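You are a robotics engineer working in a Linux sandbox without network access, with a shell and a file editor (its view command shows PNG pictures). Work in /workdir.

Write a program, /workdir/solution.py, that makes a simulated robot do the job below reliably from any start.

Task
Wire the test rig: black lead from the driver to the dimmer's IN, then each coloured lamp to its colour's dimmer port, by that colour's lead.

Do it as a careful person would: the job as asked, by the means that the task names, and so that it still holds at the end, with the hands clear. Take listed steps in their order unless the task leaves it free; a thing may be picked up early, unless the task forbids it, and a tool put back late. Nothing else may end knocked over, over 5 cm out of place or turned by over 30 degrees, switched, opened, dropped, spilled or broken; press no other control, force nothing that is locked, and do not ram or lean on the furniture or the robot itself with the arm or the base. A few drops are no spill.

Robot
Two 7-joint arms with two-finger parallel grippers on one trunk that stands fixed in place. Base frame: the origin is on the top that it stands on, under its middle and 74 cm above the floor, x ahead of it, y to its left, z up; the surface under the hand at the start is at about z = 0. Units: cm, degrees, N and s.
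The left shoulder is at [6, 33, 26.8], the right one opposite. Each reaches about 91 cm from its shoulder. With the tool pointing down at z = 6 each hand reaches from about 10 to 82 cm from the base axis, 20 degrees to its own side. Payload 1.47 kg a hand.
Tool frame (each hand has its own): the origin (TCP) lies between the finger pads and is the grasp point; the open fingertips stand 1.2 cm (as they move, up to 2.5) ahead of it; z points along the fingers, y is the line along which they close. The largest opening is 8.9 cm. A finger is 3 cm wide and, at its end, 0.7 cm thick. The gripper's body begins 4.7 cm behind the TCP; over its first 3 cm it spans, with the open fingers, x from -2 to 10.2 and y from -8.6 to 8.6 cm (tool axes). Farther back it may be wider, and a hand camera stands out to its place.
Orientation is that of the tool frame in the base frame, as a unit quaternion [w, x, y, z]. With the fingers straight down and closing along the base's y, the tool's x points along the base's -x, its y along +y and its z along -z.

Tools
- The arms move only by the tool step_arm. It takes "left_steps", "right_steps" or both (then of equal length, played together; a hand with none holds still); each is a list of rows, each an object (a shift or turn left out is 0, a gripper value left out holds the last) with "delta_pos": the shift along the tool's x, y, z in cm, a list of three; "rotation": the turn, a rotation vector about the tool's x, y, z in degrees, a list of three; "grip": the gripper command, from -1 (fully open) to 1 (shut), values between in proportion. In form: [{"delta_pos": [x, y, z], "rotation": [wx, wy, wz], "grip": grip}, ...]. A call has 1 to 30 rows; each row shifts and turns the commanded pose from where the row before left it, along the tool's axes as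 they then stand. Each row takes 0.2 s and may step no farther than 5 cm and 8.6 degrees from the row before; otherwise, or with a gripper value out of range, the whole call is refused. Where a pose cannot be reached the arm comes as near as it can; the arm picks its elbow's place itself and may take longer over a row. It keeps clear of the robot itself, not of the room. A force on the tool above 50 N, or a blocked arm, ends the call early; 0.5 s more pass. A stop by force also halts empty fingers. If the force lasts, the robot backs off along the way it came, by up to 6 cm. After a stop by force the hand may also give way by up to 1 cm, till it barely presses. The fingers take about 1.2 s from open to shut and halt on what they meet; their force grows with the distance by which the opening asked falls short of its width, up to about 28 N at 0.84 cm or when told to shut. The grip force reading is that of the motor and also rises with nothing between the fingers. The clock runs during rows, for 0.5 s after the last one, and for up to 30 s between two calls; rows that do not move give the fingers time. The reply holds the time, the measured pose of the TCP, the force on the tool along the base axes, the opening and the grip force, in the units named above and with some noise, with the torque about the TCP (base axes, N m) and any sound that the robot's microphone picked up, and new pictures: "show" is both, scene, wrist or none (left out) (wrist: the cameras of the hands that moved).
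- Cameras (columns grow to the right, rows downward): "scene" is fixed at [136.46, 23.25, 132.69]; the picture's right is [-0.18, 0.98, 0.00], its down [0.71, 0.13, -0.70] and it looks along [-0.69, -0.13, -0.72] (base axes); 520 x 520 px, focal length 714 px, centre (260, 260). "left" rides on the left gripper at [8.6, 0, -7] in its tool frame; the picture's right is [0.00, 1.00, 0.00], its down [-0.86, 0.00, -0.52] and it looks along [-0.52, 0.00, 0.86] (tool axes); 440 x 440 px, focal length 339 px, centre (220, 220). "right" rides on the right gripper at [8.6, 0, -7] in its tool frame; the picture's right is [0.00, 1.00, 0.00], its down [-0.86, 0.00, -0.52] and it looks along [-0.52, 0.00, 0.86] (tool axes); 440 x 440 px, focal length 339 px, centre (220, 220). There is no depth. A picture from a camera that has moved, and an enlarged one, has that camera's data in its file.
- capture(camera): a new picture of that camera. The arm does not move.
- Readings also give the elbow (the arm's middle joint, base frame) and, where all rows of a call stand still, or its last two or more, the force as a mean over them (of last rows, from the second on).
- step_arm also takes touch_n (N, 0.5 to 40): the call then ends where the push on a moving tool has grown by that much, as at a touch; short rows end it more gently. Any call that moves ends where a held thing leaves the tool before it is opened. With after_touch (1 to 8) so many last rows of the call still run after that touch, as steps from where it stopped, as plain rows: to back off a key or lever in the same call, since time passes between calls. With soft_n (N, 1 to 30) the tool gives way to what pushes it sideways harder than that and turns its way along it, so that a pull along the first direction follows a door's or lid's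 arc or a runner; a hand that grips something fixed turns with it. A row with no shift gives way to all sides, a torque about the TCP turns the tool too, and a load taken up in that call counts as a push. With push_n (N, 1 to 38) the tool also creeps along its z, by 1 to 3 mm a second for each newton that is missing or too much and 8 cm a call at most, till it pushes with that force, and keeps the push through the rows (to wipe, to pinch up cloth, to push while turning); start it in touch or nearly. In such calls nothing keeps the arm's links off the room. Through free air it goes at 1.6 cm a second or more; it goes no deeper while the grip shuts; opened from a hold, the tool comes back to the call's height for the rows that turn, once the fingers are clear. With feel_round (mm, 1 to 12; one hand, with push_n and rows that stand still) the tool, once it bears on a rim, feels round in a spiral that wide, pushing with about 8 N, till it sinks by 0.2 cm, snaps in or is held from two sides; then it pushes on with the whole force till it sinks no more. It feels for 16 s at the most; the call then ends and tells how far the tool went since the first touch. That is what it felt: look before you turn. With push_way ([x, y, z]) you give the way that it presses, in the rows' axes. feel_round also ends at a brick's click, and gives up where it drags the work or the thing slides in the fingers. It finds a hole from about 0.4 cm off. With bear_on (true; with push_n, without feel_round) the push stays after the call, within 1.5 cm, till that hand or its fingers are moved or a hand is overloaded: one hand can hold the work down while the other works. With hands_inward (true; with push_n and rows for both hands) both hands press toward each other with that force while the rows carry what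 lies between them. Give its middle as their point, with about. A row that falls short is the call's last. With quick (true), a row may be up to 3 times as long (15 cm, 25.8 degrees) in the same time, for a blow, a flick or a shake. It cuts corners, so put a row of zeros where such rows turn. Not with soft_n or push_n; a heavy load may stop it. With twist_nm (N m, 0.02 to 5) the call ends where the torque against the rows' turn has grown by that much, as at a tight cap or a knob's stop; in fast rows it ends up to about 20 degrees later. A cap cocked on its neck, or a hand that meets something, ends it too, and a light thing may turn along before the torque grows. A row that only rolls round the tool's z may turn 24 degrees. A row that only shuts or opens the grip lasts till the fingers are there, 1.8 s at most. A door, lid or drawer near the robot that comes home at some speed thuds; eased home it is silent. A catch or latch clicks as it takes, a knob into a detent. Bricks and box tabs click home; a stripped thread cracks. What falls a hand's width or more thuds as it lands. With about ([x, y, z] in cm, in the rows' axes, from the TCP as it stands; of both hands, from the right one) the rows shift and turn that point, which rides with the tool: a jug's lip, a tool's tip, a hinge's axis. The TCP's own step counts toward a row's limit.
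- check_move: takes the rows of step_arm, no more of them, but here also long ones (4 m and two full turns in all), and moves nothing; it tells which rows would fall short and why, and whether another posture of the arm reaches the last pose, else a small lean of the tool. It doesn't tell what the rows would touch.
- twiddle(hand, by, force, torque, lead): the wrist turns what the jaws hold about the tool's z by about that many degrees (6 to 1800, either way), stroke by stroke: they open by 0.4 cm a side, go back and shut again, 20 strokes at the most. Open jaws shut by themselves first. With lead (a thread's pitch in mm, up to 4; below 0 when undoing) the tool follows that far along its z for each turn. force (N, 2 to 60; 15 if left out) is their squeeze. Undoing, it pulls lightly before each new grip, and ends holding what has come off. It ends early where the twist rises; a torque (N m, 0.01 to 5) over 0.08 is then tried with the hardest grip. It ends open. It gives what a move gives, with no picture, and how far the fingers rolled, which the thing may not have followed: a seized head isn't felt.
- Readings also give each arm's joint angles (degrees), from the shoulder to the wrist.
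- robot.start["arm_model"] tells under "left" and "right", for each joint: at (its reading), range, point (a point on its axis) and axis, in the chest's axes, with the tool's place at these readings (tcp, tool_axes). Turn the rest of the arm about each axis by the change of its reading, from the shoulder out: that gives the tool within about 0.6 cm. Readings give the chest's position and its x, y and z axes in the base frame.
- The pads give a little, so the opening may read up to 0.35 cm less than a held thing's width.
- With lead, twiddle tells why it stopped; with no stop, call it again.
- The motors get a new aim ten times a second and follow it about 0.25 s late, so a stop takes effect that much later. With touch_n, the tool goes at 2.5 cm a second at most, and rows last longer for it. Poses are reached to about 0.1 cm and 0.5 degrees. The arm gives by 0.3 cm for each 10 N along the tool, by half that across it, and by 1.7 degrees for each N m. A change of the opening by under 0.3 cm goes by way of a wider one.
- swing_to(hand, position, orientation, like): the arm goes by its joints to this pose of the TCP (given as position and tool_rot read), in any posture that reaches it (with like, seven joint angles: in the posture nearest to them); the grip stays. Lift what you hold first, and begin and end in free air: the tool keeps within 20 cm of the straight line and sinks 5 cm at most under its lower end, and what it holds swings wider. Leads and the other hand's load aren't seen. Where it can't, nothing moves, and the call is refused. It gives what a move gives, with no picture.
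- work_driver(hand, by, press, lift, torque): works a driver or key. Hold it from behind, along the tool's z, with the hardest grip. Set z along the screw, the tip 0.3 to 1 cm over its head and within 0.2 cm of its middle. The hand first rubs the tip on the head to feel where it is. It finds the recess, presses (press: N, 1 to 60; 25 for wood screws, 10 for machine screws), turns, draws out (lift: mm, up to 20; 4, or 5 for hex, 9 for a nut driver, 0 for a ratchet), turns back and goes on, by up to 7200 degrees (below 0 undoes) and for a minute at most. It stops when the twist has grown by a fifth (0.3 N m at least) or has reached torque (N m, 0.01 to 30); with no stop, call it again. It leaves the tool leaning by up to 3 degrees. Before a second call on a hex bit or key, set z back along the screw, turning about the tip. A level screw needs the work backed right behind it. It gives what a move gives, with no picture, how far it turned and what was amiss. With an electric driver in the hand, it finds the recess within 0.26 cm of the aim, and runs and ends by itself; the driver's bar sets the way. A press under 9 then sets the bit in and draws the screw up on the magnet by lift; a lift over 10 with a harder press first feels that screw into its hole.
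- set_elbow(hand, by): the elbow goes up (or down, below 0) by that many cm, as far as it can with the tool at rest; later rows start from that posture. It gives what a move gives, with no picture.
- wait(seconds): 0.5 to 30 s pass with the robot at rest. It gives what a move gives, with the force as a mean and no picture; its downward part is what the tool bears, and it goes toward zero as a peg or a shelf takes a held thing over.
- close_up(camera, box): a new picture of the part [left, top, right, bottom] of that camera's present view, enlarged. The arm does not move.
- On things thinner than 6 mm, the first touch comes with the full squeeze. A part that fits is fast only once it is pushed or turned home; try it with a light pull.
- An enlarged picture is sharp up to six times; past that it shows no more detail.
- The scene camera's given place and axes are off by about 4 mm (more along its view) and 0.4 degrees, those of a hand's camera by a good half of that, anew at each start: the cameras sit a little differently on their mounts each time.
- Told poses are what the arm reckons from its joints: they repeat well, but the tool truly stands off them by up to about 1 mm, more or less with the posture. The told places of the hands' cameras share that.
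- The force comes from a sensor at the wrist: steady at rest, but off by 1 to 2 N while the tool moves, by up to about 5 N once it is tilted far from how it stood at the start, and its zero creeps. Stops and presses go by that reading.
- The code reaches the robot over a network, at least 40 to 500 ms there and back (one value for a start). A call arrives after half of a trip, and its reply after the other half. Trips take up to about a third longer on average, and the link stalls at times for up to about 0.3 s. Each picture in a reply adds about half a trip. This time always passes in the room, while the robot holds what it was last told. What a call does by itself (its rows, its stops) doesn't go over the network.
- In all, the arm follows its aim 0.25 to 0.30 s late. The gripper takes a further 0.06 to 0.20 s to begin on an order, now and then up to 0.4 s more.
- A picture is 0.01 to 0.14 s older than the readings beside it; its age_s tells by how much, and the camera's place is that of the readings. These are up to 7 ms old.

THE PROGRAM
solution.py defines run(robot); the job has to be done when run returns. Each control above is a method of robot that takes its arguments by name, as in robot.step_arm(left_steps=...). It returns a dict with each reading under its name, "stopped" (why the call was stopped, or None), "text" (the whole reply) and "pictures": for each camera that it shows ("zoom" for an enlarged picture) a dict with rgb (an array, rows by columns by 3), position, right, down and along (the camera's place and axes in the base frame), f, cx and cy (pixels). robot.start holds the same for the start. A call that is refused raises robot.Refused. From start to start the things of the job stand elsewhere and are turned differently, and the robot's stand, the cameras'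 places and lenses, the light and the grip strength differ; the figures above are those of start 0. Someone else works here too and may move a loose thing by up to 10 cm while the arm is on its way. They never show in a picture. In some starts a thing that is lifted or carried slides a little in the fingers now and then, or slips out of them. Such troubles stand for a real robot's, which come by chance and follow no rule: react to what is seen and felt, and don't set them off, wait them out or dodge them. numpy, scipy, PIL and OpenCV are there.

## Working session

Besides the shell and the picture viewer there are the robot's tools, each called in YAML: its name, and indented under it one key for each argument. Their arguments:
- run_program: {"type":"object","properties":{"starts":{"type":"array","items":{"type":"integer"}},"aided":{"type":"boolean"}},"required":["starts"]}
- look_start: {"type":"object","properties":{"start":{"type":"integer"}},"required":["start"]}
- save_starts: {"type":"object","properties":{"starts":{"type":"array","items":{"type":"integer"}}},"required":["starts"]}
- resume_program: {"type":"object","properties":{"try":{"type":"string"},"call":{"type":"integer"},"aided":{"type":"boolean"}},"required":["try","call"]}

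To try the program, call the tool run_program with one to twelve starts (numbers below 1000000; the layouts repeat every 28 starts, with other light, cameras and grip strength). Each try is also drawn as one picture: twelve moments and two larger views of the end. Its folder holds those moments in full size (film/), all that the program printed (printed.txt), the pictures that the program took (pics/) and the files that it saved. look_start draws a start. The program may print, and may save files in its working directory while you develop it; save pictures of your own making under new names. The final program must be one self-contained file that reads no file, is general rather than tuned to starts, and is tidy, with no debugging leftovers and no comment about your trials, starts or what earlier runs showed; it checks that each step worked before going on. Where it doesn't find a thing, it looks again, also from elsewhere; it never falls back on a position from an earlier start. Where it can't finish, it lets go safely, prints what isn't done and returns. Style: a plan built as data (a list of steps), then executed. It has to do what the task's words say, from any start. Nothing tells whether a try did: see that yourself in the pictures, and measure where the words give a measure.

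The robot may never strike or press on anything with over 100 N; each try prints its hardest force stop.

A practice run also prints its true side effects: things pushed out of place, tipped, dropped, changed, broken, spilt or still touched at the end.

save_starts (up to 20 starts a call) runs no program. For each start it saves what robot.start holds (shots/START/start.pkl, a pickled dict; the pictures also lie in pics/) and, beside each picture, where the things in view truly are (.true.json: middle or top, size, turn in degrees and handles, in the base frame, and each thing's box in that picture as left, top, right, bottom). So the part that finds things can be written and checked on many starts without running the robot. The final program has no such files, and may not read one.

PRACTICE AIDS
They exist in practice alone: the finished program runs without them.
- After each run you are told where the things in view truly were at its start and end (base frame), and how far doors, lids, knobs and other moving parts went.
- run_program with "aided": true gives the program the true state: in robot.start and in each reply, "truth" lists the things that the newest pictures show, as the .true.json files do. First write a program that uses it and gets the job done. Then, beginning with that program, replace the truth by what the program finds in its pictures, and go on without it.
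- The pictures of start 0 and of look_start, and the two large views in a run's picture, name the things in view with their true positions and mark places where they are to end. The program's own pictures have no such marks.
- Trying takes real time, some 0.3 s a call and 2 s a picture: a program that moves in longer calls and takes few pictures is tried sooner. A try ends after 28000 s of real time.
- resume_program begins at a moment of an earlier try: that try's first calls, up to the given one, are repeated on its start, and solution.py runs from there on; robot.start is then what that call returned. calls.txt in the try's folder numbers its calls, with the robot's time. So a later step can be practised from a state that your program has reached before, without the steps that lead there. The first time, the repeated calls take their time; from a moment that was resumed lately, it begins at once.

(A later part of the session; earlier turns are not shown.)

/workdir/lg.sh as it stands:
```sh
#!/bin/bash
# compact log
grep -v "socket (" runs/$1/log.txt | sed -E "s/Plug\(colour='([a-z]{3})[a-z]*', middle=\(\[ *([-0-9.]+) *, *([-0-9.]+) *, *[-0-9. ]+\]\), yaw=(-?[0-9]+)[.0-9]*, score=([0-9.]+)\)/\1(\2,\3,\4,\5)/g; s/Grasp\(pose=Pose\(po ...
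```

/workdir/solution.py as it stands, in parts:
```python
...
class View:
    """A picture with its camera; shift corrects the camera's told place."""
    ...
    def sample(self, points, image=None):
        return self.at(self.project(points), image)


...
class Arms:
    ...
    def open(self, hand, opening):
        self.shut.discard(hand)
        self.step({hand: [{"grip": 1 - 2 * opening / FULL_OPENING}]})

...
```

run_program:
  starts: [32,34,43,47,48,50]
  aided: true

```text
start 32: the program ran to its end; ended at 436 s after 276 calls; force stops 0; side effects: none; picture: runs/014_start32/film.png
truly, at the start (base frame, cm): blue lead middle [43.1, 17.6, 0.2]; blue plug middle [42.8, -1.9, 0.7], turned -74.0 degrees; blue plug middle [43.4, 37.1, 0.7], turned 102.0 degrees; black lead middle [41.0, 11.0, 0.2]; black plug middle [40.9, -8.5, 0.7], turned -72.0 degrees; black plug middle [41.1, 30.5, 0.7], turned 107.0 degrees; yellow lead middle [27.2, 14.1, 0.2]; yellow plug middle [27.2, -11.9, 0.7], turned -89.0 degrees; yellow plug middle [27.0, 40.0, 0.7], turned 111.0 degrees; red lead middle [31.3, 2.6, 0.2]; red plug middle [31.5, -23.3, 0.7], turned -96.0 degrees; red plug middle [31.0, 28.6, 0.7], turned 88.0 degrees
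truly, at the end (base frame, cm): blue lead middle [35.6, 18.1, 2.2]; blue plug middle [25.6, 12.2, 4.3], turned 171.0 degrees; blue plug middle [25.6, 24.5, 4.3], turned 170.0 degrees; black lead middle [35.4, -8.1, 2.1]; black plug middle [25.6, -15.0, 4.2], turned 172.0 degrees; black plug middle [25.6, -2.1, 4.2], turned -155.0 degrees; yellow lead middle [35.7, 20.0, 1.8]; yellow plug middle [25.6, 2.6, 4.3], turned -168.0 degrees; yellow plug middle [25.6, 37.5, 4.2], turned 135.0 degrees; red lead middle [35.8, -10.1, 1.7]; red plug middle [25.6, -27.5, 4.3], turned -171.0 degrees; red plug middle [25.6, 7.4, 4.3], turned 158.0 degrees
The rig is wired.

start 34: the program ran to its end; ended at 583 s after 306 calls; force stops 0; side effects: none; picture: runs/014_start34/film.png
truly, at the start (base frame, cm): blue lead middle [46.1, 9.6, 0.2]; blue plug middle [46.9, -9.9, 0.7], turned -71.0 degrees; blue plug middle [45.3, 29.0, 0.7], turned 105.0 degrees; black lead middle [41.5, 0.0, 0.2]; black plug middle [45.3, -19.1, 0.7], turned -60.0 degrees; black plug middle [37.6, 19.1, 0.7], turned 118.0 degrees; yellow lead middle [36.8, 4.2, 0.2]; yellow plug middle [39.7, -21.7, 0.7], turned -82.0 degrees; yellow plug middle [33.8, 30.0, 0.7], turned 117.0 degrees; red lead middle [27.6, 11.4, 0.2]; red plug middle [27.9, -14.6, 0.7], turned -95.0 degrees; red plug middle [27.2, 37.3, 0.7], turned 89.0 degrees
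truly, at the end (base frame, cm): blue lead middle [35.6, 18.2, 2.2]; blue plug middle [25.6, 12.2, 4.3], turned 174.0 degrees; blue plug middle [25.6, 24.5, 4.3], turned -133.0 degrees; black lead middle [35.5, -8.6, 2.0]; black plug middle [25.6, -15.0, 4.2], turned -162.0 degrees; black plug middle [25.6, -2.2, 4.2], turned -144.0 degrees; yellow lead middle [35.3, 17.6, 1.7]; yellow plug middle [25.6, 2.6, 4.2], turned -125.0 degrees; yellow plug middle [25.8, 37.4, 4.2], turned 77.0 degrees; red lead middle [35.7, -8.5, 1.9]; red plug middle [25.6, -27.4, 4.2], turned -102.0 degrees; red plug middle [25.6, 7.4, 4.3], turned -178.0 degrees
The rig is wired.

start 43: the program ran to its end; ended at 395 s after 231 calls; force stops 0; side effects: none; picture: runs/014_start43/film.png
truly, at the start (base frame, cm): blue lead middle [43.7, 17.7, 0.2]; blue plug middle [44.8, -1.8, 0.7], turned -70.0 degrees; blue plug middle [42.6, 37.1, 0.7], turned 106.0 degrees; black lead middle [41.3, -2.3, 0.2]; black plug middle [42.6, -21.8, 0.7], turned -68.0 degrees; black plug middle [40.0, 17.1, 0.7], turned 111.0 degrees; yellow lead middle [31.2, -5.9, 0.3]; yellow plug middle [40.7, -29.9, 0.7], turned -80.0 degrees; yellow plug middle [25.8, 19.5, 0.7], turned 107.0 degrees; red lead middle [29.0, 5.8, 0.4]; red plug middle [32.3, -19.6, 0.7], turned -121.0 degrees; red plug middle [28.1, 31.4, 0.7], turned 121.0 degrees; round joiner middle [37.8, -44.0, 1.1], turned 90.0 degrees
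truly, at the end (base frame, cm): blue lead middle [35.6, 18.1, 2.3]; blue plug middle [25.6, 12.2, 4.3], turned -178.0 degrees; blue plug middle [25.6, 24.5, 4.3], turned -178.0 degrees; black lead middle [35.5, -8.7, 2.3]; black plug middle [25.6, -15.0, 4.3], turned -176.0 degrees; black plug middle [25.6, -2.2, 4.3], turned 168.0 degrees; yellow lead middle [35.7, 20.0, 1.8]; yellow plug middle [25.6, 2.6, 4.3], turned -173.0 degrees; yellow plug middle [25.6, 37.5, 4.2], turned 168.0 degrees; red lead middle [35.7, -10.3, 1.6]; red plug middle [25.6, -27.5, 4.3], turned 175.0 degrees; red plug middle [25.6, 7.4, 4.3], turned 174.0 degrees; round joiner middle [37.8, -44.0, 1.1], turned 90.0 degrees
The rig is wired.

start 47: the program ran to its end; ended at 325 s after 209 calls; force stops 0; side effects: none; picture: runs/014_start47/film.png
truly, at the start (base frame, cm): blue lead middle [43.3, 11.7, 0.2]; blue plug middle [46.8, -7.1, 0.7], turned -62.0 degrees; blue plug middle [38.2, 30.4, 0.7], turned 122.0 degrees; black lead middle [44.3, -1.4, 0.4]; black plug middle [45.2, -20.9, 0.7], turned -112.0 degrees; black plug middle [43.1, 17.9, 0.7], turned 102.0 degrees; yellow lead middle [32.4, 15.1, 0.2]; yellow plug middle [35.0, -10.7, 0.7], turned -86.0 degrees; yellow plug middle [29.7, 41.0, 0.7], turned 129.0 degrees; red lead middle [29.2, 3.8, 0.3]; red plug middle [27.0, -22.1, 0.7], turned -178.0 degrees; red plug middle [30.3, 29.8, 0.9], turned -175.0 degrees
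truly, at the end (base frame, cm): blue lead middle [35.6, 18.2, 2.2]; blue plug middle [25.6, 12.2, 4.3], turned -153.0 degrees; blue plug middle [25.6, 24.5, 4.3], turned -151.0 degrees; black lead middle [33.9, -4.9, 3.5]; black plug middle [25.6, -15.0, 4.2], turned 179.0 degrees; black plug middle [25.6, -2.1, 4.2], turned -146.0 degrees; yellow lead middle [35.3, 19.0, 1.8]; yellow plug middle [25.6, 2.6, 4.3], turned -173.0 degrees; yellow plug middle [25.6, 37.5, 4.2], turned -172.0 degrees; red lead middle [35.7, -10.3, 1.6]; red plug middle [25.6, -27.5, 4.3], turned 172.0 degrees; red plug middle [25.6, 7.4, 4.3], turned 166.0 degrees; round joiner middle [37.8, -44.0, 1.1], turned 90.0 degrees
The rig is wired.

start 48: the program ran to its end; ended at 405 s after 224 calls; force stops 0; side effects: none; picture: runs/014_start48/film.png
truly, at the start (base frame, cm): blue lead middle [41.2, 14.3, 0.2]; blue plug middle [44.2, -4.9, 0.7], turned -64.0 degrees; blue plug middle [38.1, 33.5, 0.7], turned 111.0 degrees; black lead middle [38.9, -8.2, 0.2]; black plug middle [37.5, -27.6, 0.7], turned -76.0 degrees; black plug middle [40.2, 11.2, 0.7], turned 103.0 degrees; yellow lead middle [27.1, 11.7, 0.2]; yellow plug middle [27.1, -14.1, 0.7], turned -80.0 degrees; yellow plug middle [29.9, 37.2, 0.7], turned 104.0 degrees; red lead middle [28.0, 2.5, 0.3]; red plug middle [29.2, -23.4, 0.7], turned -124.0 degrees; red plug middle [27.4, 28.3, 0.7], turned 90.0 degrees
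truly, at the end (base frame, cm): blue lead middle [35.6, 18.1, 2.2]; blue plug middle [25.6, 12.2, 4.3], turned -158.0 degrees; blue plug middle [25.6, 24.5, 4.3], turned -151.0 degrees; black lead middle [33.8, -4.7, 3.2]; black plug middle [25.6, -15.0, 4.3], turned 167.0 degrees; black plug middle [25.6, -2.1, 4.2], turned -130.0 degrees; yellow lead middle [35.3, 19.0, 1.7]; yellow plug middle [25.6, 2.6, 4.3], turned -168.0 degrees; yellow plug middle [25.6, 37.5, 4.2], turned -162.0 degrees; red lead middle [35.7, -10.4, 1.6]; red plug middle [25.6, -27.5, 4.3], turned 124.0 degrees; red plug middle [25.6, 7.4, 4.3], turned -172.0 degrees
The rig is wired.

start 50: the program ran to its end; ended at 482 s after 269 calls; force stops 0; side effects: none; picture: runs/014_start50/film.png
truly, at the start (base frame, cm): blue lead middle [42.7, 8.2, 0.2]; blue plug middle [43.7, -11.2, 0.7], turned -70.0 degrees; blue plug middle [41.6, 27.7, 0.7], turned 106.0 degrees; black lead middle [27.4, -12.7, 0.2]; black plug middle [26.7, -32.2, 0.7], turned -75.0 degrees; black plug middle [27.9, 6.7, 0.7], turned 105.0 degrees; yellow lead middle [36.3, -3.5, 0.3]; yellow plug middle [38.2, -29.4, 0.7], turned -83.0 degrees; yellow plug middle [32.8, 22.0, 0.7], turned 110.0 degrees; red lead middle [33.5, 5.1, 0.2]; red plug middle [29.7, -20.3, 0.7], turned -97.0 degrees; red plug middle [36.9, 30.4, 0.7], turned 68.0 degrees
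truly, at the end (base frame, cm): blue lead middle [35.6, 18.1, 2.3]; blue plug middle [25.6, 12.2, 4.3], turned -164.0 degrees; blue plug middle [25.6, 24.5, 4.3], turned -150.0 degrees; black lead middle [35.4, -8.7, 2.1]; black plug middle [25.6, -15.0, 4.2], turned 152.0 degrees; black plug middle [25.6, -2.2, 4.3], turned 157.0 degrees; yellow lead middle [35.7, 20.0, 1.7]; yellow plug middle [25.6, 2.6, 4.3], turned 175.0 degrees; yellow plug middle [25.6, 37.5, 4.2], turned 151.0 degrees; red lead middle [35.8, -9.8, 2.3]; red plug middle [25.6, -27.5, 4.3], turned 178.0 degrees; red plug middle [25.6, 7.4, 4.3], turned -161.0 degrees
The rig is wired.
```

```bash
cd /workdir; cat > ev.sh <<'E'
#!/bin/bash
# only the eventful steps
for r in "$@"; do r=$(basename $r); echo "== $r"; ./lg.sh $r | awk '/STEP/{s=$0; sub(/STEP /,"",s); sub(/ the /," ",s); sub(/ lead( at the)?/,"",s)} /SETBACK|HEARD|OCCUP|CHECK|Trace|Error|limit|left the tool/{ $1="";$2="";$3=""; sub(/ +SETBACK/,""); sub(/(a|the) plug first had to be drawn into the open/,"FREED"); print s ":" $0}'; done
E
chmod +x ev.sh; ./ev.sh runs/014_*
```

```text
== 014_start32
[20 p11 t26] lay out yellow: the lead could not be taken
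[33 p14 t44] lay out yellow: FREED
[48 p18 t72] lay out yellow: FREED
[61 p21 t95] plug in black driver:   OCCUPANCY plug in the black lead at the driver 0.88
[101 p31 t161] plug in yellow lamp: FREED
[101 p31 t161] plug in yellow lamp:   OCCUPANCY plug in the black lead at the driver 0.91
[116 p35 t188] plug in yellow lamp:   OCCUPANCY plug in the black lead at the driver 0.91
[136 p40 t217] plug in yellow dimmer: FREED
[169 p48 t268] plug in red lamp: FREED
[182 p51 t287] plug in red lamp: FREED
[182 p51 t287] plug in red lamp:   OCCUPANCY plug in the black lead at the driver 0.91
[195 p54 t307] plug in red lamp:   OCCUPANCY plug in the black lead at the driver 0.91
[255 p69 t399] plug in blue dimmer:   OCCUPANCY plug in the black lead at the driver 0.91
== 014_start34
[20 p11 t31] lay out red: FREED
[33 p14 t55] lay out red: FREED
[106 p32 t194] plug in yellow dimmer: FREED
[119 p35 t218] plug in yellow dimmer: FREED
[132 p38 t241] plug in yellow dimmer: FREED
[165 p46 t297] plug in red lamp: FREED
[198 p54 t364] plug in red dimmer: the left hand did not arrive ((left hand): touch)
[214 p58 t402] plug in red dimmer: the left hand did not arrive ((left hand): touch)
[230 p62 t435] plug in red dimmer: FREED
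== 014_start43
[20 p11 t29] lay out red: FREED
[33 p14 t50] lay out yellow: FREED
[108 p32 t187] plug in yellow dimmer: the lead could not be taken
[117 p35 t201] plug in yellow dimmer: FREED
== 014_start47
[20 p11 t26] lay out red: FREED
[95 p29 t145] plug in yellow dimmer: the lead could not be taken
[148 p43 t226] plug in red dimmer:   OCCUPANCY plug in the black lead at the driver 0.91
== 014_start48
[20 p11 t31] lay out red: FREED
[37 p15 t66] lay out yellow: FREED
[50 p18 t90] lay out yellow: FREED
[83 p26 t150] plug in black dimmer:   OCCUPANCY plug in the black lead at the driver 0.91
== 014_start50
[20 p11 t31] lay out red: FREED
[33 p14 t53] lay out black: FREED
[48 p17 t78] lay out black: FREED
[64 p20 t108] plug in black driver: FREED
[139 p39 t249] plug in yellow dimmer: FREED
[192 p52 t342] plug in red dimmer: FREED
```

```bash
cd /workdir && cat > story.py <<'E'
import pickle,sys,numpy as np,cv2
from solution import View
log=pickle.load(open('runs/'+sys.argv[1]+'/log.pkl','rb')); a,b=map(int,sys.argv[2:4]); K=6
X,Yg=np.meshgrid(np.arange(21,52,1/K),np.arange(-38,50,1/K),indexing='ij'); G=np.stack([X,Yg,0*X+0.7],-1)
px=lambda p:(int((p[1]+38)*K),int((p[0]-21)*K))
ims=[];pend=[];last={}
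for t,r in log:
    if not a<=r['n']<=b: continue
    if t=='survey' and r['call']=='capture':
        pend.append(View(*r['pictures'].values()))
        if 'right' in r['pictures'] and len(pend)>=2:
            l,rr=pend[-2:]; im=np.uint8(np.where((Yg<(l.origin[1]+rr.origin[1])/2)[...,None],rr.sample(G),l.sample(G))).copy(); pend=[]; last={}
            cv2.putText(im,str(r['n']),(3,180),0,0.5,(255,0,255),1); ims.append(im)
    elif ims and r['call']=='step_arm' and t in('take','free_plug','put_down'):
        for h in('left','right'):
            p=r[h+'_position']
            if h+'_steps' in r['kw'] and p[2]<4.6:
                if h in last: cv2.line(ims[-1],px(last[h]),px(p),(0,255,0),1)
                else: cv2.circle(ims[-1],px(p),3,(255,0,255),1)
                last[h]=p
while len(ims)%3: ims.append(ims[0]*0)
cv2.imwrite('v/a.png',np.vstack([np.hstack(ims[i:i+3]) for i in range(0,len(ims),3)])[:,:,::-1])
E
python3 story.py 014_start34 0 270; cp v/a.png v/b.png; python3 story.py 014_start32 0 212; ./lg.sh 014_start34 | awk -F'[][ ]' '$2>=100 && $2<=250' | grep -E "grasp|shift|STOP|width" 
```

```text
[109 p33 t198] grasp right [39.32, -1.43, 2.52]), y88.49, t0.0, r0.0), o1.9, width=0.4, c1.75)
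[112 p33 t205] width 0.36 27.6
[112 p33 t205] shift [3. 5.2 0. ] (([42.14, -2.23, 0.7 ]), -94.5)
[122 p36 t223] grasp right [42.28, 1.29, 2.52]), y83.25, t0.0, r0), o1.9, width=0.8, c0.07)
[124 p36 t228] STOP (right hand): touch
[125 p36 t229] width 0.79 28.2
[125 p36 t229] shift [-1.5 2.6 0. ] (([40.38, 0.51, 0.7 ]), -96.75)
[135 p39 t245] grasp left [40.8 , 3.71, 2.52]), y76.49, t0.0, r0), o1.9, width=0.8, c0.0)
[138 p39 t251] width 0.76 27.8
[138 p39 t251] shift [-1.5 2.6 0. ] (([38.5, 3. , 0.7]), -103.5)
[148 p42 t265] grasp left [38.44, 3.7 , 2.75]), y63.00, t5.0, r0), o2.9, width=1.4, c0.0)
[151 p42 t272] width 1.4 27.9
[168 p47 t302] grasp right [34.68, 1.72, 2.52]), y85.5, t0.0, r0), o1.9, width=0.8, c0.0)
[171 p47 t308] width 0.79 27.5
[171 p47 t308] shift [10.63 -2.85 0. ] (([45.04, -4.52, 0.7 ]), -94.5)
[173 p47 t316] STOP (right hand): touch
[181 p50 t327] grasp right [44.88, -3.68, 3.08]), y92.25, t5.0, r0), o2.9, width=1.4, c2.83)
[184 p50 t333] width 1.4 27.9
[203 p56 t377] grasp left [32.57, 16.96, 2.79]), y-134.99, t0.0, r-14), o1.4, width=0.8, c27.45)
[206 p56 t387] width 0.79 27.9
[206 p56 t387] shift [ 5.8 -1.55 0. ] (([40.4 , 18.18, 0.7 ]), 45.0)
[207 p56 t390] STOP (left hand): touch
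[219 p60 t414] grasp left [34.46, 15.38, 2.52]), y-89.58, t0.0, r0.0), o2.29, width=0.4, c21.10)
[221 p60 t421] STOP (left hand): touchi
[222 p60 t422] width 0.36 28.3
[222 p60 t422] shift [-0. -3. 0.] (([37.65, 16.04, 0.7 ]), 45.75)
[223 p60 t425] STOP (left hand): touch
[235 p64 t444] grasp left [37.92, 0.2 , 2.52]), y-97.74, t0.0, r0.0), o1.9, width=0.4, c8.5)
[238 p64 t453] width 0.29 27.7
[238 p64 t453] shift [ 2.6 -1.5 0. ] (([37.28, 17.1 , 0.7 ]), 93.09)
[248 p67 t470] grasp left [39.13, 16.82, 3.08]), y-102.00, t5.0, r0), o2.9, width=1.4, c3.47)
```

View /workdir/v/b.png

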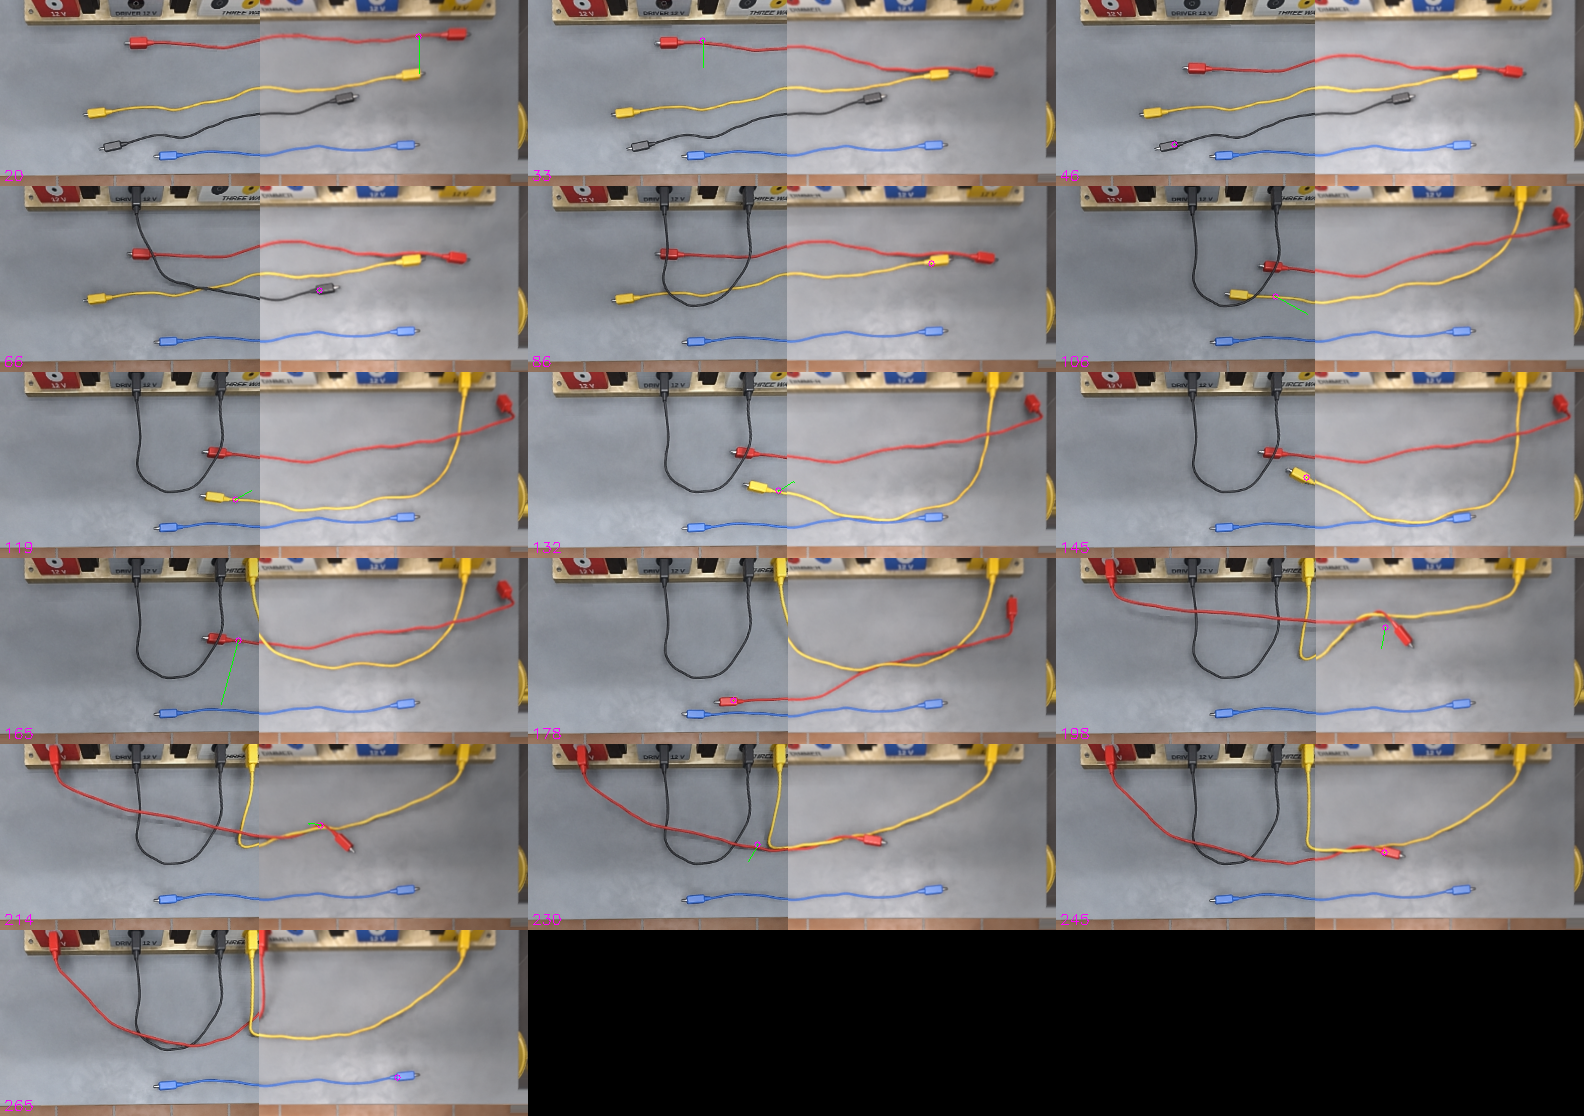

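View /workdir/v/a.png

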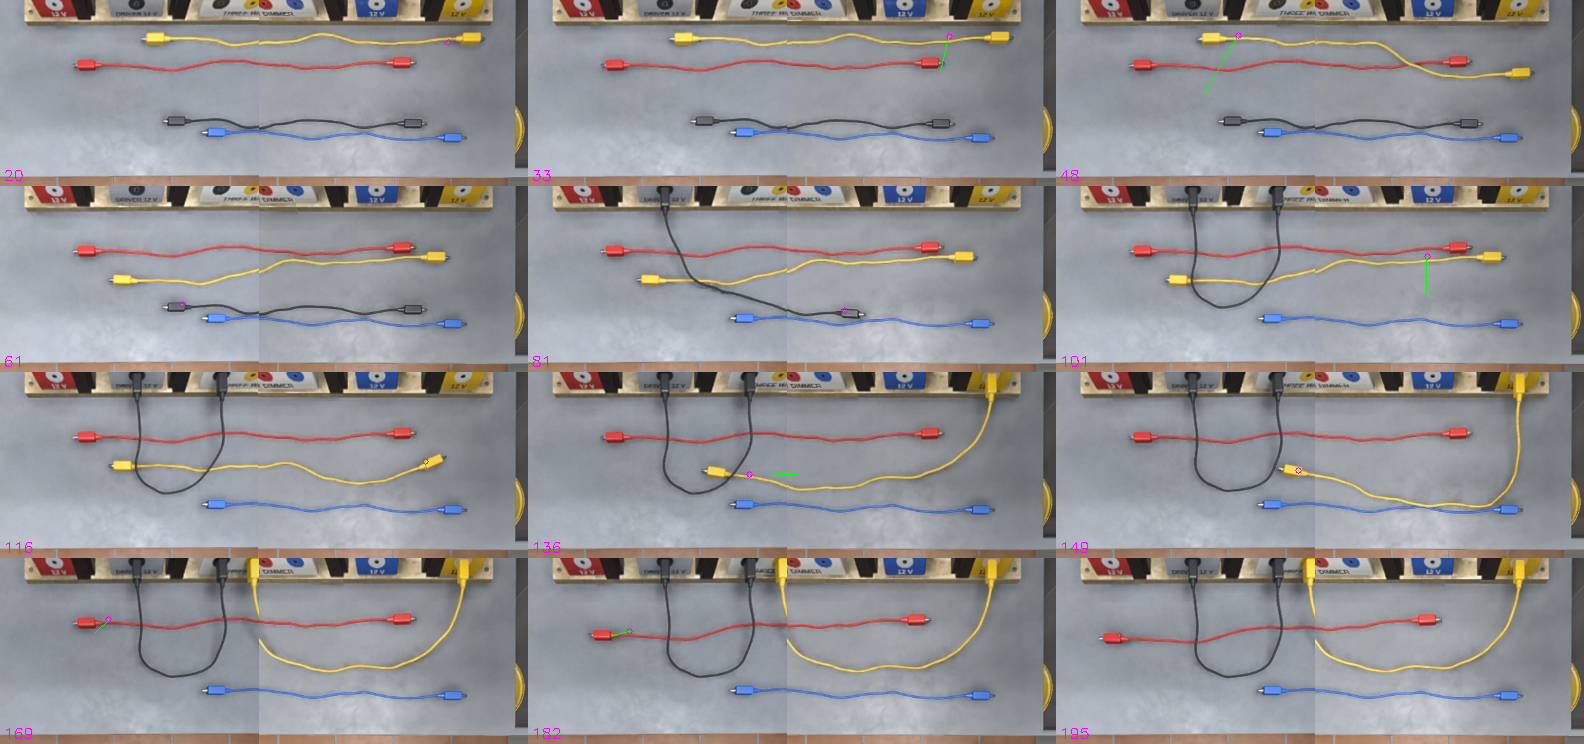

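```bash
cd /workdir && wc -l src/*.py && cat src/a_base.py src/b_sock.py
```

```text
   86 src/a_base.py
  131 src/b_sock.py
  234 src/c_plug.py
  181 src/d_grasp.py
   63 src/e_hand.py
  131 src/f_arms.py
  470 src/g_job.py
   41 src/z_dev.py
 1337 total
"""Wires the test rig: finds the sockets and the plugs with the hand cameras and plugs each lead in."""
from collections import defaultdict
from contextlib import suppress
from dataclasses import dataclass, field
from itertools import product

import cv2
import numpy as np
from scipy import ndimage
from scipy.optimize import least_squares
from scipy.spatial.transform import Rotation

UP = np.array([0.0, 0.0, 1.0])


# ---------------------------------------------------------------- geometry

def unit(v):
    return v / np.linalg.norm(v, axis=-1, keepdims=True)


def wrap(angle):
    return (angle + 180.0) % 360.0 - 180.0


def heading(yaw):
    return np.array([np.cos(np.radians(yaw)), np.sin(np.radians(yaw)), 0.0])


def yaw_of(v):
    return float(np.degrees(np.arctan2(v[1], v[0])))


def turn(axis, angle):
    return Rotation.from_euler(axis, angle, degrees=True).as_matrix()


def tool_axes(yaw, tilt=0.0, roll=0.0):
    """Fingers down with the camera toward yaw; tilt leans the wrist to the camera's side, roll to the tool's +y."""
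    return turn("z", yaw) @ np.diag([1.0, -1.0, -1.0]) @ turn("x", roll) @ turn("y", -tilt)


def lattice(xs, ys, zs):
    return np.stack(np.meshgrid(xs, ys, zs, indexing="ij"), -1).reshape(-1, 3).astype(float)


def disk(radius):
    size = 2 * int(round(radius)) + 1
    return cv2.getStructuringElement(cv2.MORPH_ELLIPSE, (size, size))


class View:
    """A picture with its camera; shift corrects the camera's told place."""

    def __init__(self, picture, shift=0.0):
        self.rgb = np.asarray(picture["rgb"], np.float32)
        self.origin = np.asarray(picture["position"], float) + shift
        self.axes = np.array([picture["right"], picture["down"], picture["along"]], float)
        self.f = float(picture["f"])
        self.centre = np.array([picture["cx"], picture["cy"]], float) - 0.5

    def project(self, points):
        p = (np.asarray(points) - self.origin) @ self.axes.T
        return self.f * p[..., :2] / np.maximum(p[..., 2:], 1e-3) + self.centre

    def ray(self, pixels):
        p = (np.asarray(pixels, float) - self.centre) / self.f
        return unit(p @ self.axes[:2] + self.axes[2])

    def on_plane(self, pixels, point, normal):
        rays = self.ray(pixels)
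        return self.origin + rays * (((point - self.origin) @ normal) / (rays @ normal))[..., None]

    def shows(self, points, margin=0.0):
        p = self.project(points)
        return ((p >= margin) & (p <= np.array(self.rgb.shape[1::-1]) - 1 - margin)).all(-1)

    def at(self, pixels, image=None):
        image = self.rgb if image is None else image
        pixels = np.asarray(pixels, np.float32)
        grid = pixels.reshape(-1, pixels.shape[-2], 2)
        values = cv2.remap(image, grid, None, cv2.INTER_LINEAR, borderMode=cv2.BORDER_REPLICATE)
        return values.reshape(pixels.shape[:-1] + image.shape[2:])

    def sample(self, points, image=None):
        return self.at(self.project(points), image)


# ---------------------------------------------------------------- hand cameras

CAMERA = np.array([8.6, 0.0, -7.0])
CAMERA_AXES = np.array([[0.0, 1.0, 0.0], [-0.8556, 0.0, -0.5176], [-0.5176, 0.0, 0.8556]])


def tool_pixels(view, shift, points):
    """Pixels of points given in the tool frame of the camera's own hand."""
    seen = (points - CAMERA - shift) @ CAMERA_AXES.T
    return view.f * seen[..., :2] / seen[..., 2:] + view.centre


def camera_shift(pictures, opening):
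    """How far a hand camera sits off its told place (tool axes), from the outline of its open fingers."""
    view = View(pictures[0])
    light = np.mean([np.log(np.float32(p["rgb"]).max(2) + 25) for p in pictures], 0)
    light = cv2.GaussianBlur(light, (0, 0), 0.6)
    inner, outer = opening / 2, opening / 2 + 0.7
    outline = [((1.43, inner + 0.3, 1.19), (1.43, outer - 0.1, 1.19), (0, -1)),
               ((1.1, inner, 1.09), (-1.1, inner, 1.09), (-1, 0)),
               ((-1.45, inner, 0.5), (-1.45, inner, -1.5), (-1, 0))]

    def contrast(shifts, gap):
        total = 0.0
        for (start, end, outward), side in product(outline, (-1, 1)):
            pixels = tool_pixels(view, shifts[:, None], np.linspace(start, end, 10) * [1, side, 1])
            across = gap * np.array(outward) * [side, 1]
            total = total + (view.at(pixels + across, light) - view.at(pixels - across, light)).mean(1)
        return total

    shift = np.zeros(3)
    for reach, gap in ((0.75, 1.5), (0.12, 0.8)):
        shifts = shift + lattice(*[np.linspace(-reach, reach, 25)] * 3)
        shift = shifts[np.argmax(contrast(shifts, gap))]
    return shift


# ---------------------------------------------------------------- colours

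HUES = {"red": 0.0, "yellow": 49.0, "blue": 217.0}


def balanced(rgb):
    """The picture without its colour cast, judged by its grey parts."""
    pixels = rgb[::4, ::4].reshape(-1, 3)
    top = pixels.max(1)
    grey = pixels[(top - pixels.min(1) < 0.25 * top) & (top > 50) & (top < 245)]
    if len(grey) < 50:
        return rgb
    return rgb / np.float32(np.median(grey / grey.mean(1, keepdims=True), 0))


def tint(rgb, colour):
    """Saturation where the hue is that of the colour, else 0."""
    rgb = np.float32(rgb)
    hue, saturation, value = cv2.cvtColor(rgb.reshape(-1, 1, 3), cv2.COLOR_RGB2HSV).reshape(rgb.shape).T
    return (saturation * value / (value + 12) * (np.abs(wrap(hue - HUES[colour])) < 16)).T


def looks_like(rgb, colour):
    return (rgb.max(-1) < 110) & (np.ptp(rgb, axis=-1) < 28) if colour == "black" else tint(rgb, colour) > 0.3


def colour_name(rgb):
    name = max(HUES, key=lambda colour: tint(rgb, colour))
    return name if tint(rgb, name) > 0.35 else None


# ---------------------------------------------------------------- sockets

SOCKET_HEIGHT = 4.3
SOCKET_RADIUS = 1.25


def ring(normal, count):
    angles = (np.arange(count) + 0.5) * 2 * np.pi / count
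    return np.outer(np.cos(angles), np.cross(UP, normal)) + np.outer(np.sin(angles), UP)


def spot_sockets(view, normal):
    """Round socket plates that face about along the normal: (score, (colour, kind), place)."""
    rgb = balanced(view.rgb)
    pixels = np.float32(np.mgrid[:rgb.shape[0], :rgb.shape[1]][::-1].transpose(1, 2, 0))
    places = view.on_plane(pixels, SOCKET_HEIGHT * UP, UP)
    spokes = ring(normal, 16)
    inner = np.array([view.sample(places + 0.7 * SOCKET_RADIUS * s, rgb) for s in spokes])
    outer = np.array([view.sample(places + 1.17 * SOCKET_RADIUS * s, rgb) for s in spokes])
    plate, face = inner.mean(0), np.median(outer, 0)
    way = unit(face - plate + 1e-3)
    contrast = np.sort(((outer - inner) * way).sum(-1), 0)[:8].mean(0)
    score = contrast / (np.linalg.norm(inner.std(0), axis=-1) + 20)
    rays = view.ray(pixels)
    score[(rays @ normal > -0.3) | (rays[..., 2] > -0.2)] = 0
    found = []
    for v, u in np.argwhere((score == ndimage.maximum_filter(score, 11)) & (score > 1.4)):
        plate_colour, face_colour = colour_name(plate[v, u]), colour_name(face[v, u])
        if rgb[v, u].max() > 0.75 * max(plate[v, u].max(), face[v, u].max()):
            continue
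        if face_colour:
            name = (face_colour, "lamp")
        elif plate[v, u].max() < 0.55 * face[v, u].max():
            name = ("black", None)
        elif plate_colour:
            name = (plate_colour, "dimmer")
        else:
            continue
        found.append((float(score[v, u]), name, places[v, u]))
    return found


def plate_rim(view, place, normal):
    """Pixels on the rim of the socket plate that lies near the place, or None."""
    spokes = ring(normal, 48)
    basis = np.array([np.cross(UP, normal), UP])
    radius = SOCKET_RADIUS
    for reach in (0.55, 0.3, 0.18):
        radii = radius + np.linspace(-reach, reach, 61)
        points = place + spokes[:, None] * radii[:, None]
        if not view.shows(points).all():
            return None
        values = view.sample(points)
        way = unit(np.median(values[:, -12:], (0, 1)) - np.median(values[:, :12], (0, 1)) + 1e-3)
        slope = ndimage.gaussian_filter1d(values @ way, 0.04 / (radii[1] - radii[0]), axis=1, order=1, mode="nearest")
        rim = radii[slope.argmax(1), None] * spokes
        fit = least_squares(lambda c: np.linalg.norm(rim - c[:2] @ basis, axis=1) - c[2], [0, 0, radius],
                            loss="cauchy", f_scale=0.03)
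        pixels = view.project(place + rim)[np.abs(fit.fun) < 0.06]
        place, radius = place + fit.x[:2] @ basis, fit.x[2]
    return pixels if len(pixels) >= 32 and abs(radius - SOCKET_RADIUS) < 0.15 else None
```

```bash
cd /workdir && cat src/c_plug.py
```

```text
# ---------------------------------------------------------------- plugs and leads on the table

COLOURS = ("black", *HUES)
LEAD_WIDTH = 0.4
PLUG_WIDTH = 1.4
PLUG_HALF = 1.5     # from the middle of the body to either of its ends
PIN_TIP = 2.5       # from the middle of the body to the tip of the pin


def plug_parts():
    """Convex parts of a plug, as points in its own frame (x toward the pin): body and strain relief."""
    half = np.array([PLUG_HALF, PLUG_WIDTH / 2, PLUG_WIDTH / 2])
    signs = lattice((-1, 1), (-1, 1), (-1, 1))
    rounding = unit(lattice((0, 1), (0, 1), (0, 1))[1:])
    body = (signs[:, None] * (half - 0.22 + 0.22 * rounding)).reshape(-1, 3)
    circle = ring(np.array([1.0, 0.0, 0.0]), 12)
    relief = np.vstack([0.45 * circle - [PLUG_HALF, 0, 0], 0.29 * circle - [PLUG_HALF + 1.0, 0, 0]])
    return body, relief


PLUG_PARTS = plug_parts()


def silhouette(shape, parts):
    """The union of the convex hulls of the given pixel sets, from 0 to 1."""
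    image = np.zeros(shape, np.uint8)
    for pixels in parts:
        hull = cv2.convexHull(np.int32(np.round(np.clip(pixels, -2e4, 2e4) * 16)))
        cv2.fillConvexPoly(image, hull, 1, cv2.LINE_8, 4)
    return image


def climb(score, start, steps, rounds=4):
    """Pattern search for the nearest maximum: (parameters, score)."""
    best, steps = np.array(start, float), np.diag(np.array(steps, float))
    top = score(best)
    for _ in range(rounds):
        for _ in range(12):
            trials = np.vstack([best + steps, best - steps])
            scores = [score(trial) for trial in trials]
            if max(scores) <= top:
                break
            best, top = trials[np.argmax(scores)], max(scores)
        steps = steps / 2
    return best, top


@dataclass
class Plug:
    colour: str
    middle: np.ndarray
    yaw: float      # the way the pin points
    score: float


@dataclass
class Rig:
    sockets: dict
    normal: np.ndarray

    def __post_init__(self):
        self.origin = np.mean(list(self.sockets.values()), 0) * [1, 1, 0]
        self.axes = np.array([self.normal, np.cross(UP, self.normal), UP])
        along = self.local(np.array(list(self.sockets.values())))[:, 1]
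        self.ends = (along.min() - 5.5, along.max() + 5.5)

    def local(self, points):
        """Distance in front of the socket faces, place along the rig, and height."""
        return (points - self.origin) @ self.axes.T

    def world(self, points):
        return np.asarray(points, float) @ self.axes + self.origin

    def blocks(self):
        """Corners of the board and of the row of devices on it."""
        return [self.world(lattice((-7.0, front), self.ends, (0.0, top))) for front, top in ((0.65, 1.3), (0.1, 9.0))]


class TopView:
    """What a picture shows of the table in front of the rig, as seen from above."""

    CELL = 0.1

    def __init__(self, view, rig, filled):
        self.view, self.rig, self.filled = view, rig, set(filled)
        width = view.rgb.shape[1] - 1
        last_row = view.centre[1] + 0.08 * view.f
        corners = view.on_plane([[0, 0], [width, 0], [0, last_row], [width, last_row]], PLUG_WIDTH / 2 * UP, UP)
        self.corner = corners.min(0)
        rows, columns = np.int32((corners.max(0) - self.corner)[:2] / self.CELL)
        self.points = self.place(np.mgrid[:rows, :columns][::-1].transpose(1, 2, 0))
        pixels = view.project(self.points)
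        self.picture = balanced(view.rgb)
        self.rgb = view.at(pixels, self.picture)
        self.seen = view.shows(self.points) & (pixels[..., 1] < last_row) & ~self.hidden()
        self.masks = self.segment()

    def place(self, cells):
        cells = np.asarray(cells, float)
        return self.corner + self.CELL * np.stack([cells[..., 1], cells[..., 0], 0 * cells[..., 0]], -1)

    def cell(self, points):
        """Column and row at which points appear, whatever their height."""
        rays = np.asarray(points) - self.view.origin
        flat = self.view.origin + rays * (self.corner[2] - self.view.origin[2]) / np.minimum(rays[..., 2:], -1.0)
        return (flat - self.corner)[..., 1::-1] / self.CELL

    def hidden(self):
        """Where the rig, and the plugs that sit in it, are seen in place of the table."""
        stub = lattice((0.0, 3.6), (-0.9, 0.9), (-0.9, 0.9)) @ self.rig.axes
        blocks = self.rig.blocks() + [self.rig.sockets[name] + stub for name in self.filled]
        return silhouette(self.points.shape[:2], [self.cell(block) for block in blocks]) > 0

    def segment(self):
        """For each colour, how surely (0 to 1) a cell shows its lead."""
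        rgb = cv2.GaussianBlur(self.rgb, (0, 0), 0.6)
        value = rgb.max(2)
        saturation = (value - rgb.min(2)) / (value + 12)
        grey = self.seen & (saturation < 0.18)
        grey = cv2.morphologyEx(np.uint8(grey & (value > 0.62 * np.median(value[grey]))), cv2.MORPH_OPEN, disk(2))
        labels, _ = ndimage.label(grey)
        broad = np.isin(labels, labels[cv2.distanceTransform(grey, cv2.DIST_L2, 3) > 1.5 / self.CELL])
        local = self.rig.local(self.points)
        by_rig = (local[..., 0] < 8) & (local[..., 1] > self.rig.ends[0]) & (local[..., 1] < self.rig.ends[1])
        self.table = silhouette(grey.shape, [np.argwhere(broad | by_rig)[:, ::-1]] if broad.any() else []) > 0
        valid = self.seen & (cv2.dilate(np.uint8(self.table), disk(2)) > 0)
        masks = {colour: np.clip((tint(rgb, colour) - 0.17) / 0.26, 0, 1) * valid for colour in HUES}
        plain = self.seen & self.table & (saturation < 0.25)
        nearest = ndimage.distance_transform_edt(grey == 0, return_distances=False, return_indices=True)
        ground = cv2.medianBlur(np.uint8(np.clip(np.where(plain, value, value[tuple(nearest)]), 1, 255)), 55)
        darkness = np.float32((1 - value / ground) * valid * (1 - np.max(list(masks.values()), 0)))
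        glossy = cv2.morphologyEx(darkness, cv2.MORPH_CLOSE, disk(7))
        masks["black"] = np.clip(((darkness + glossy) / 2 - 0.08) / 0.3, 0, 1) * np.clip((0.4 - saturation) / 0.1, 0, 1)
        return {colour: np.float32(mask) for colour, mask in masks.items()}

    def evidence(self, colour):
        """From 1 where a cell shows the colour's lead to -1 on bare table; near 0 where it may be hidden."""
        others = np.max([self.masks[c] for c in COLOURS if c != colour], 0)
        own = self.masks[colour]
        return np.float32(np.where(self.seen, own - (1 - own) * (1 - 0.7 * others), -0.3))

    def plugs(self, colour):
        """The colour's plugs that lie on the table, the surest first."""
        evidence = self.evidence(colour)
        thick = cv2.GaussianBlur(evidence, (0, 0), 0.5 / self.CELL)
        peaks = np.argwhere((thick == ndimage.maximum_filter(thick, 15)) & (thick > -0.05))
        around = lattice((-1.3, 1.3), (-1.3, 1.3), (0,))
        peaks = [p for p in peaks if self.view.shows(self.points[tuple(p)] + around).all()
                 and self.value(self.table, self.points[tuple(p)] + 0.7 * around, 1.0).min() > 0.5]
        peaks = sorted(peaks, key=lambda p: -thick[tuple(p)])[:8]
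        found = []
        for plug in sorted((self.fit(colour, evidence, p[::-1]) for p in peaks), key=lambda plug: -plug.score):
            if plug.score > 0.48 and all(np.linalg.norm(plug.middle - other.middle) > 1.4 for other in found):
                found.append(plug)
        return found

    def fit(self, colour, evidence, cell):
        """The plug whose outline best matches the patch round the cell."""
        size, zoom = 90, 2
        patch = cv2.getRectSubPix(cv2.copyMakeBorder(evidence, 1, 1, 1, 1, cv2.BORDER_CONSTANT, value=-0.3),
                                  (size, size), (cell[0] + 1.0, cell[1] + 1.0))
        patch = cv2.resize(patch, None, fx=zoom, fy=zoom)

        def draw(pose, parts):
            middle, axes = np.array([*pose[:2], PLUG_WIDTH / 2]), turn("z", pose[2])
            return silhouette(patch.shape, [(self.cell(p @ axes.T + middle) - cell + size / 2) * zoom - 0.5 for p in parts])

        stub = lattice((-3.2, -2.5), (-0.15, 0.15), (-0.1, 0.1))

        def cover(pose):
            return cv2.mean(patch, draw(pose, (*PLUG_PARTS, stub)))[0]

        starts = sorted(([*self.place(cell)[:2], yaw] for yaw in range(0, 360, 15)), key=cover)
        starts = starts[-2:] + [starts[-1] + np.array([0, 0, 180])]
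        pose, inside = max((climb(cover, start, (0.3, 0.3, 6)) for start in starts), key=lambda result: result[1])
        shape = draw(pose, PLUG_PARTS)
        halo = cv2.dilate(shape, disk(6 * zoom)) - cv2.dilate(shape, disk(2 * zoom))
        neck = cv2.mean(patch, draw(pose, [stub]))[0]
        score = (inside - cv2.mean(patch, halo)[0]) / 2 + 0.25 * min(neck, 0)
        return Plug(colour, np.array([*pose[:2], PLUG_WIDTH / 2]), wrap(pose[2]), score)

    def occupancy(self, name):
        """How much of a plug (0 to 1) is seen sticking out of the socket."""
        spots = self.rig.sockets[name] + lattice(np.arange(0.3, 3.7, 0.1), (-0.3, 0.0, 0.3), (0.0,)) @ self.rig.axes
        match = looks_like(self.view.sample(spots, self.picture), name[0]) & self.view.shows(spots)
        return match.reshape(-1, 3).any(1).mean()

    def value(self, image, points, outside=0.0):
        cells = self.cell(points)
        return ndimage.map_coordinates(np.float32(image), [cells[..., 1], cells[..., 0]], order=1, cval=outside)

    def clutter(self):
        """Cells under any lead or other thing, and cells under something thicker than a lead."""
        masks = [np.uint8(mask > (0.8 if colour == "black" else 0.5)) for colour, mask in self.masks.items()]
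        masks = [cv2.morphologyEx(mask, cv2.MORPH_OPEN, disk(1)) for mask in masks]
        return np.max(masks, 0), np.max([cv2.morphologyEx(mask, cv2.MORPH_OPEN, disk(5)) for mask in masks], 0)

    def outline(self, plug):
        parts = [self.cell(part @ turn("z", plug.yaw).T + plug.middle) for part in PLUG_PARTS]
        return silhouette(self.seen.shape, parts)

    def crossed(self, plug, back, front, half_width):
        """Whether another lead lies over this stretch of the plug's axis."""
        spots = lattice(np.arange(back, front, 0.1), np.linspace(-half_width, half_width, 7), (half_width,))
        others = np.max([self.masks[c] for c in COLOURS if c != plug.colour], 0)
        over = self.value(others, spots @ turn("z", plug.yaw).T + plug.middle) > 0.7
        return over.sum() > 8

    def wired(self, colour):
        """Cells under the other leads that are plugged in, and so hang in the air."""
        masks = [np.uint8(self.masks[c] > 0.7) for c, _ in self.filled if c != colour]
        return cv2.morphologyEx(np.max(masks + [np.zeros(self.seen.shape, np.uint8)], 0), cv2.MORPH_OPEN, disk(1))

    def trace(self, plug):
        """Points every half cm along the lead from the plug's tail on, as far as it can be followed."""
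        own = cv2.GaussianBlur(self.masks[plug.colour], (0, 0), 1.5)
        veiled = cv2.dilate(np.uint8((np.max(list(self.masks.values()), 0) > 0.6) | ~self.seen), disk(2))
        yaw = plug.yaw + 180
        path, sure, doubt = [plug.middle + (PLUG_HALF + 1.0) * heading(yaw)], 1, 0.0
        bends = np.arange(-18, 19, 3)
        while doubt < 6 and len(path) < 64:
            height = max(path[-1][2] - 0.07, LEAD_WIDTH / 2)
            start = np.array([*path[-1][:2], height])
            support = self.value(own, np.array([start + np.outer([0.5, 1.0, 1.5, 2.5], heading(yaw + b)) for b in bends]))
            best = np.argmax(support @ [0.4, 0.3, 0.2, 0.1] - 0.002 * np.abs(bends))
            yaw += bends[best]
            path.append(start + 0.5 * heading(yaw))
            if support[best, 0] > 0.35:
                sure, doubt = len(path), 0.0
            else:
                doubt += 1 - 0.6 * self.value(veiled, path[-1:])[0]
        return np.array(path[:sure])
```

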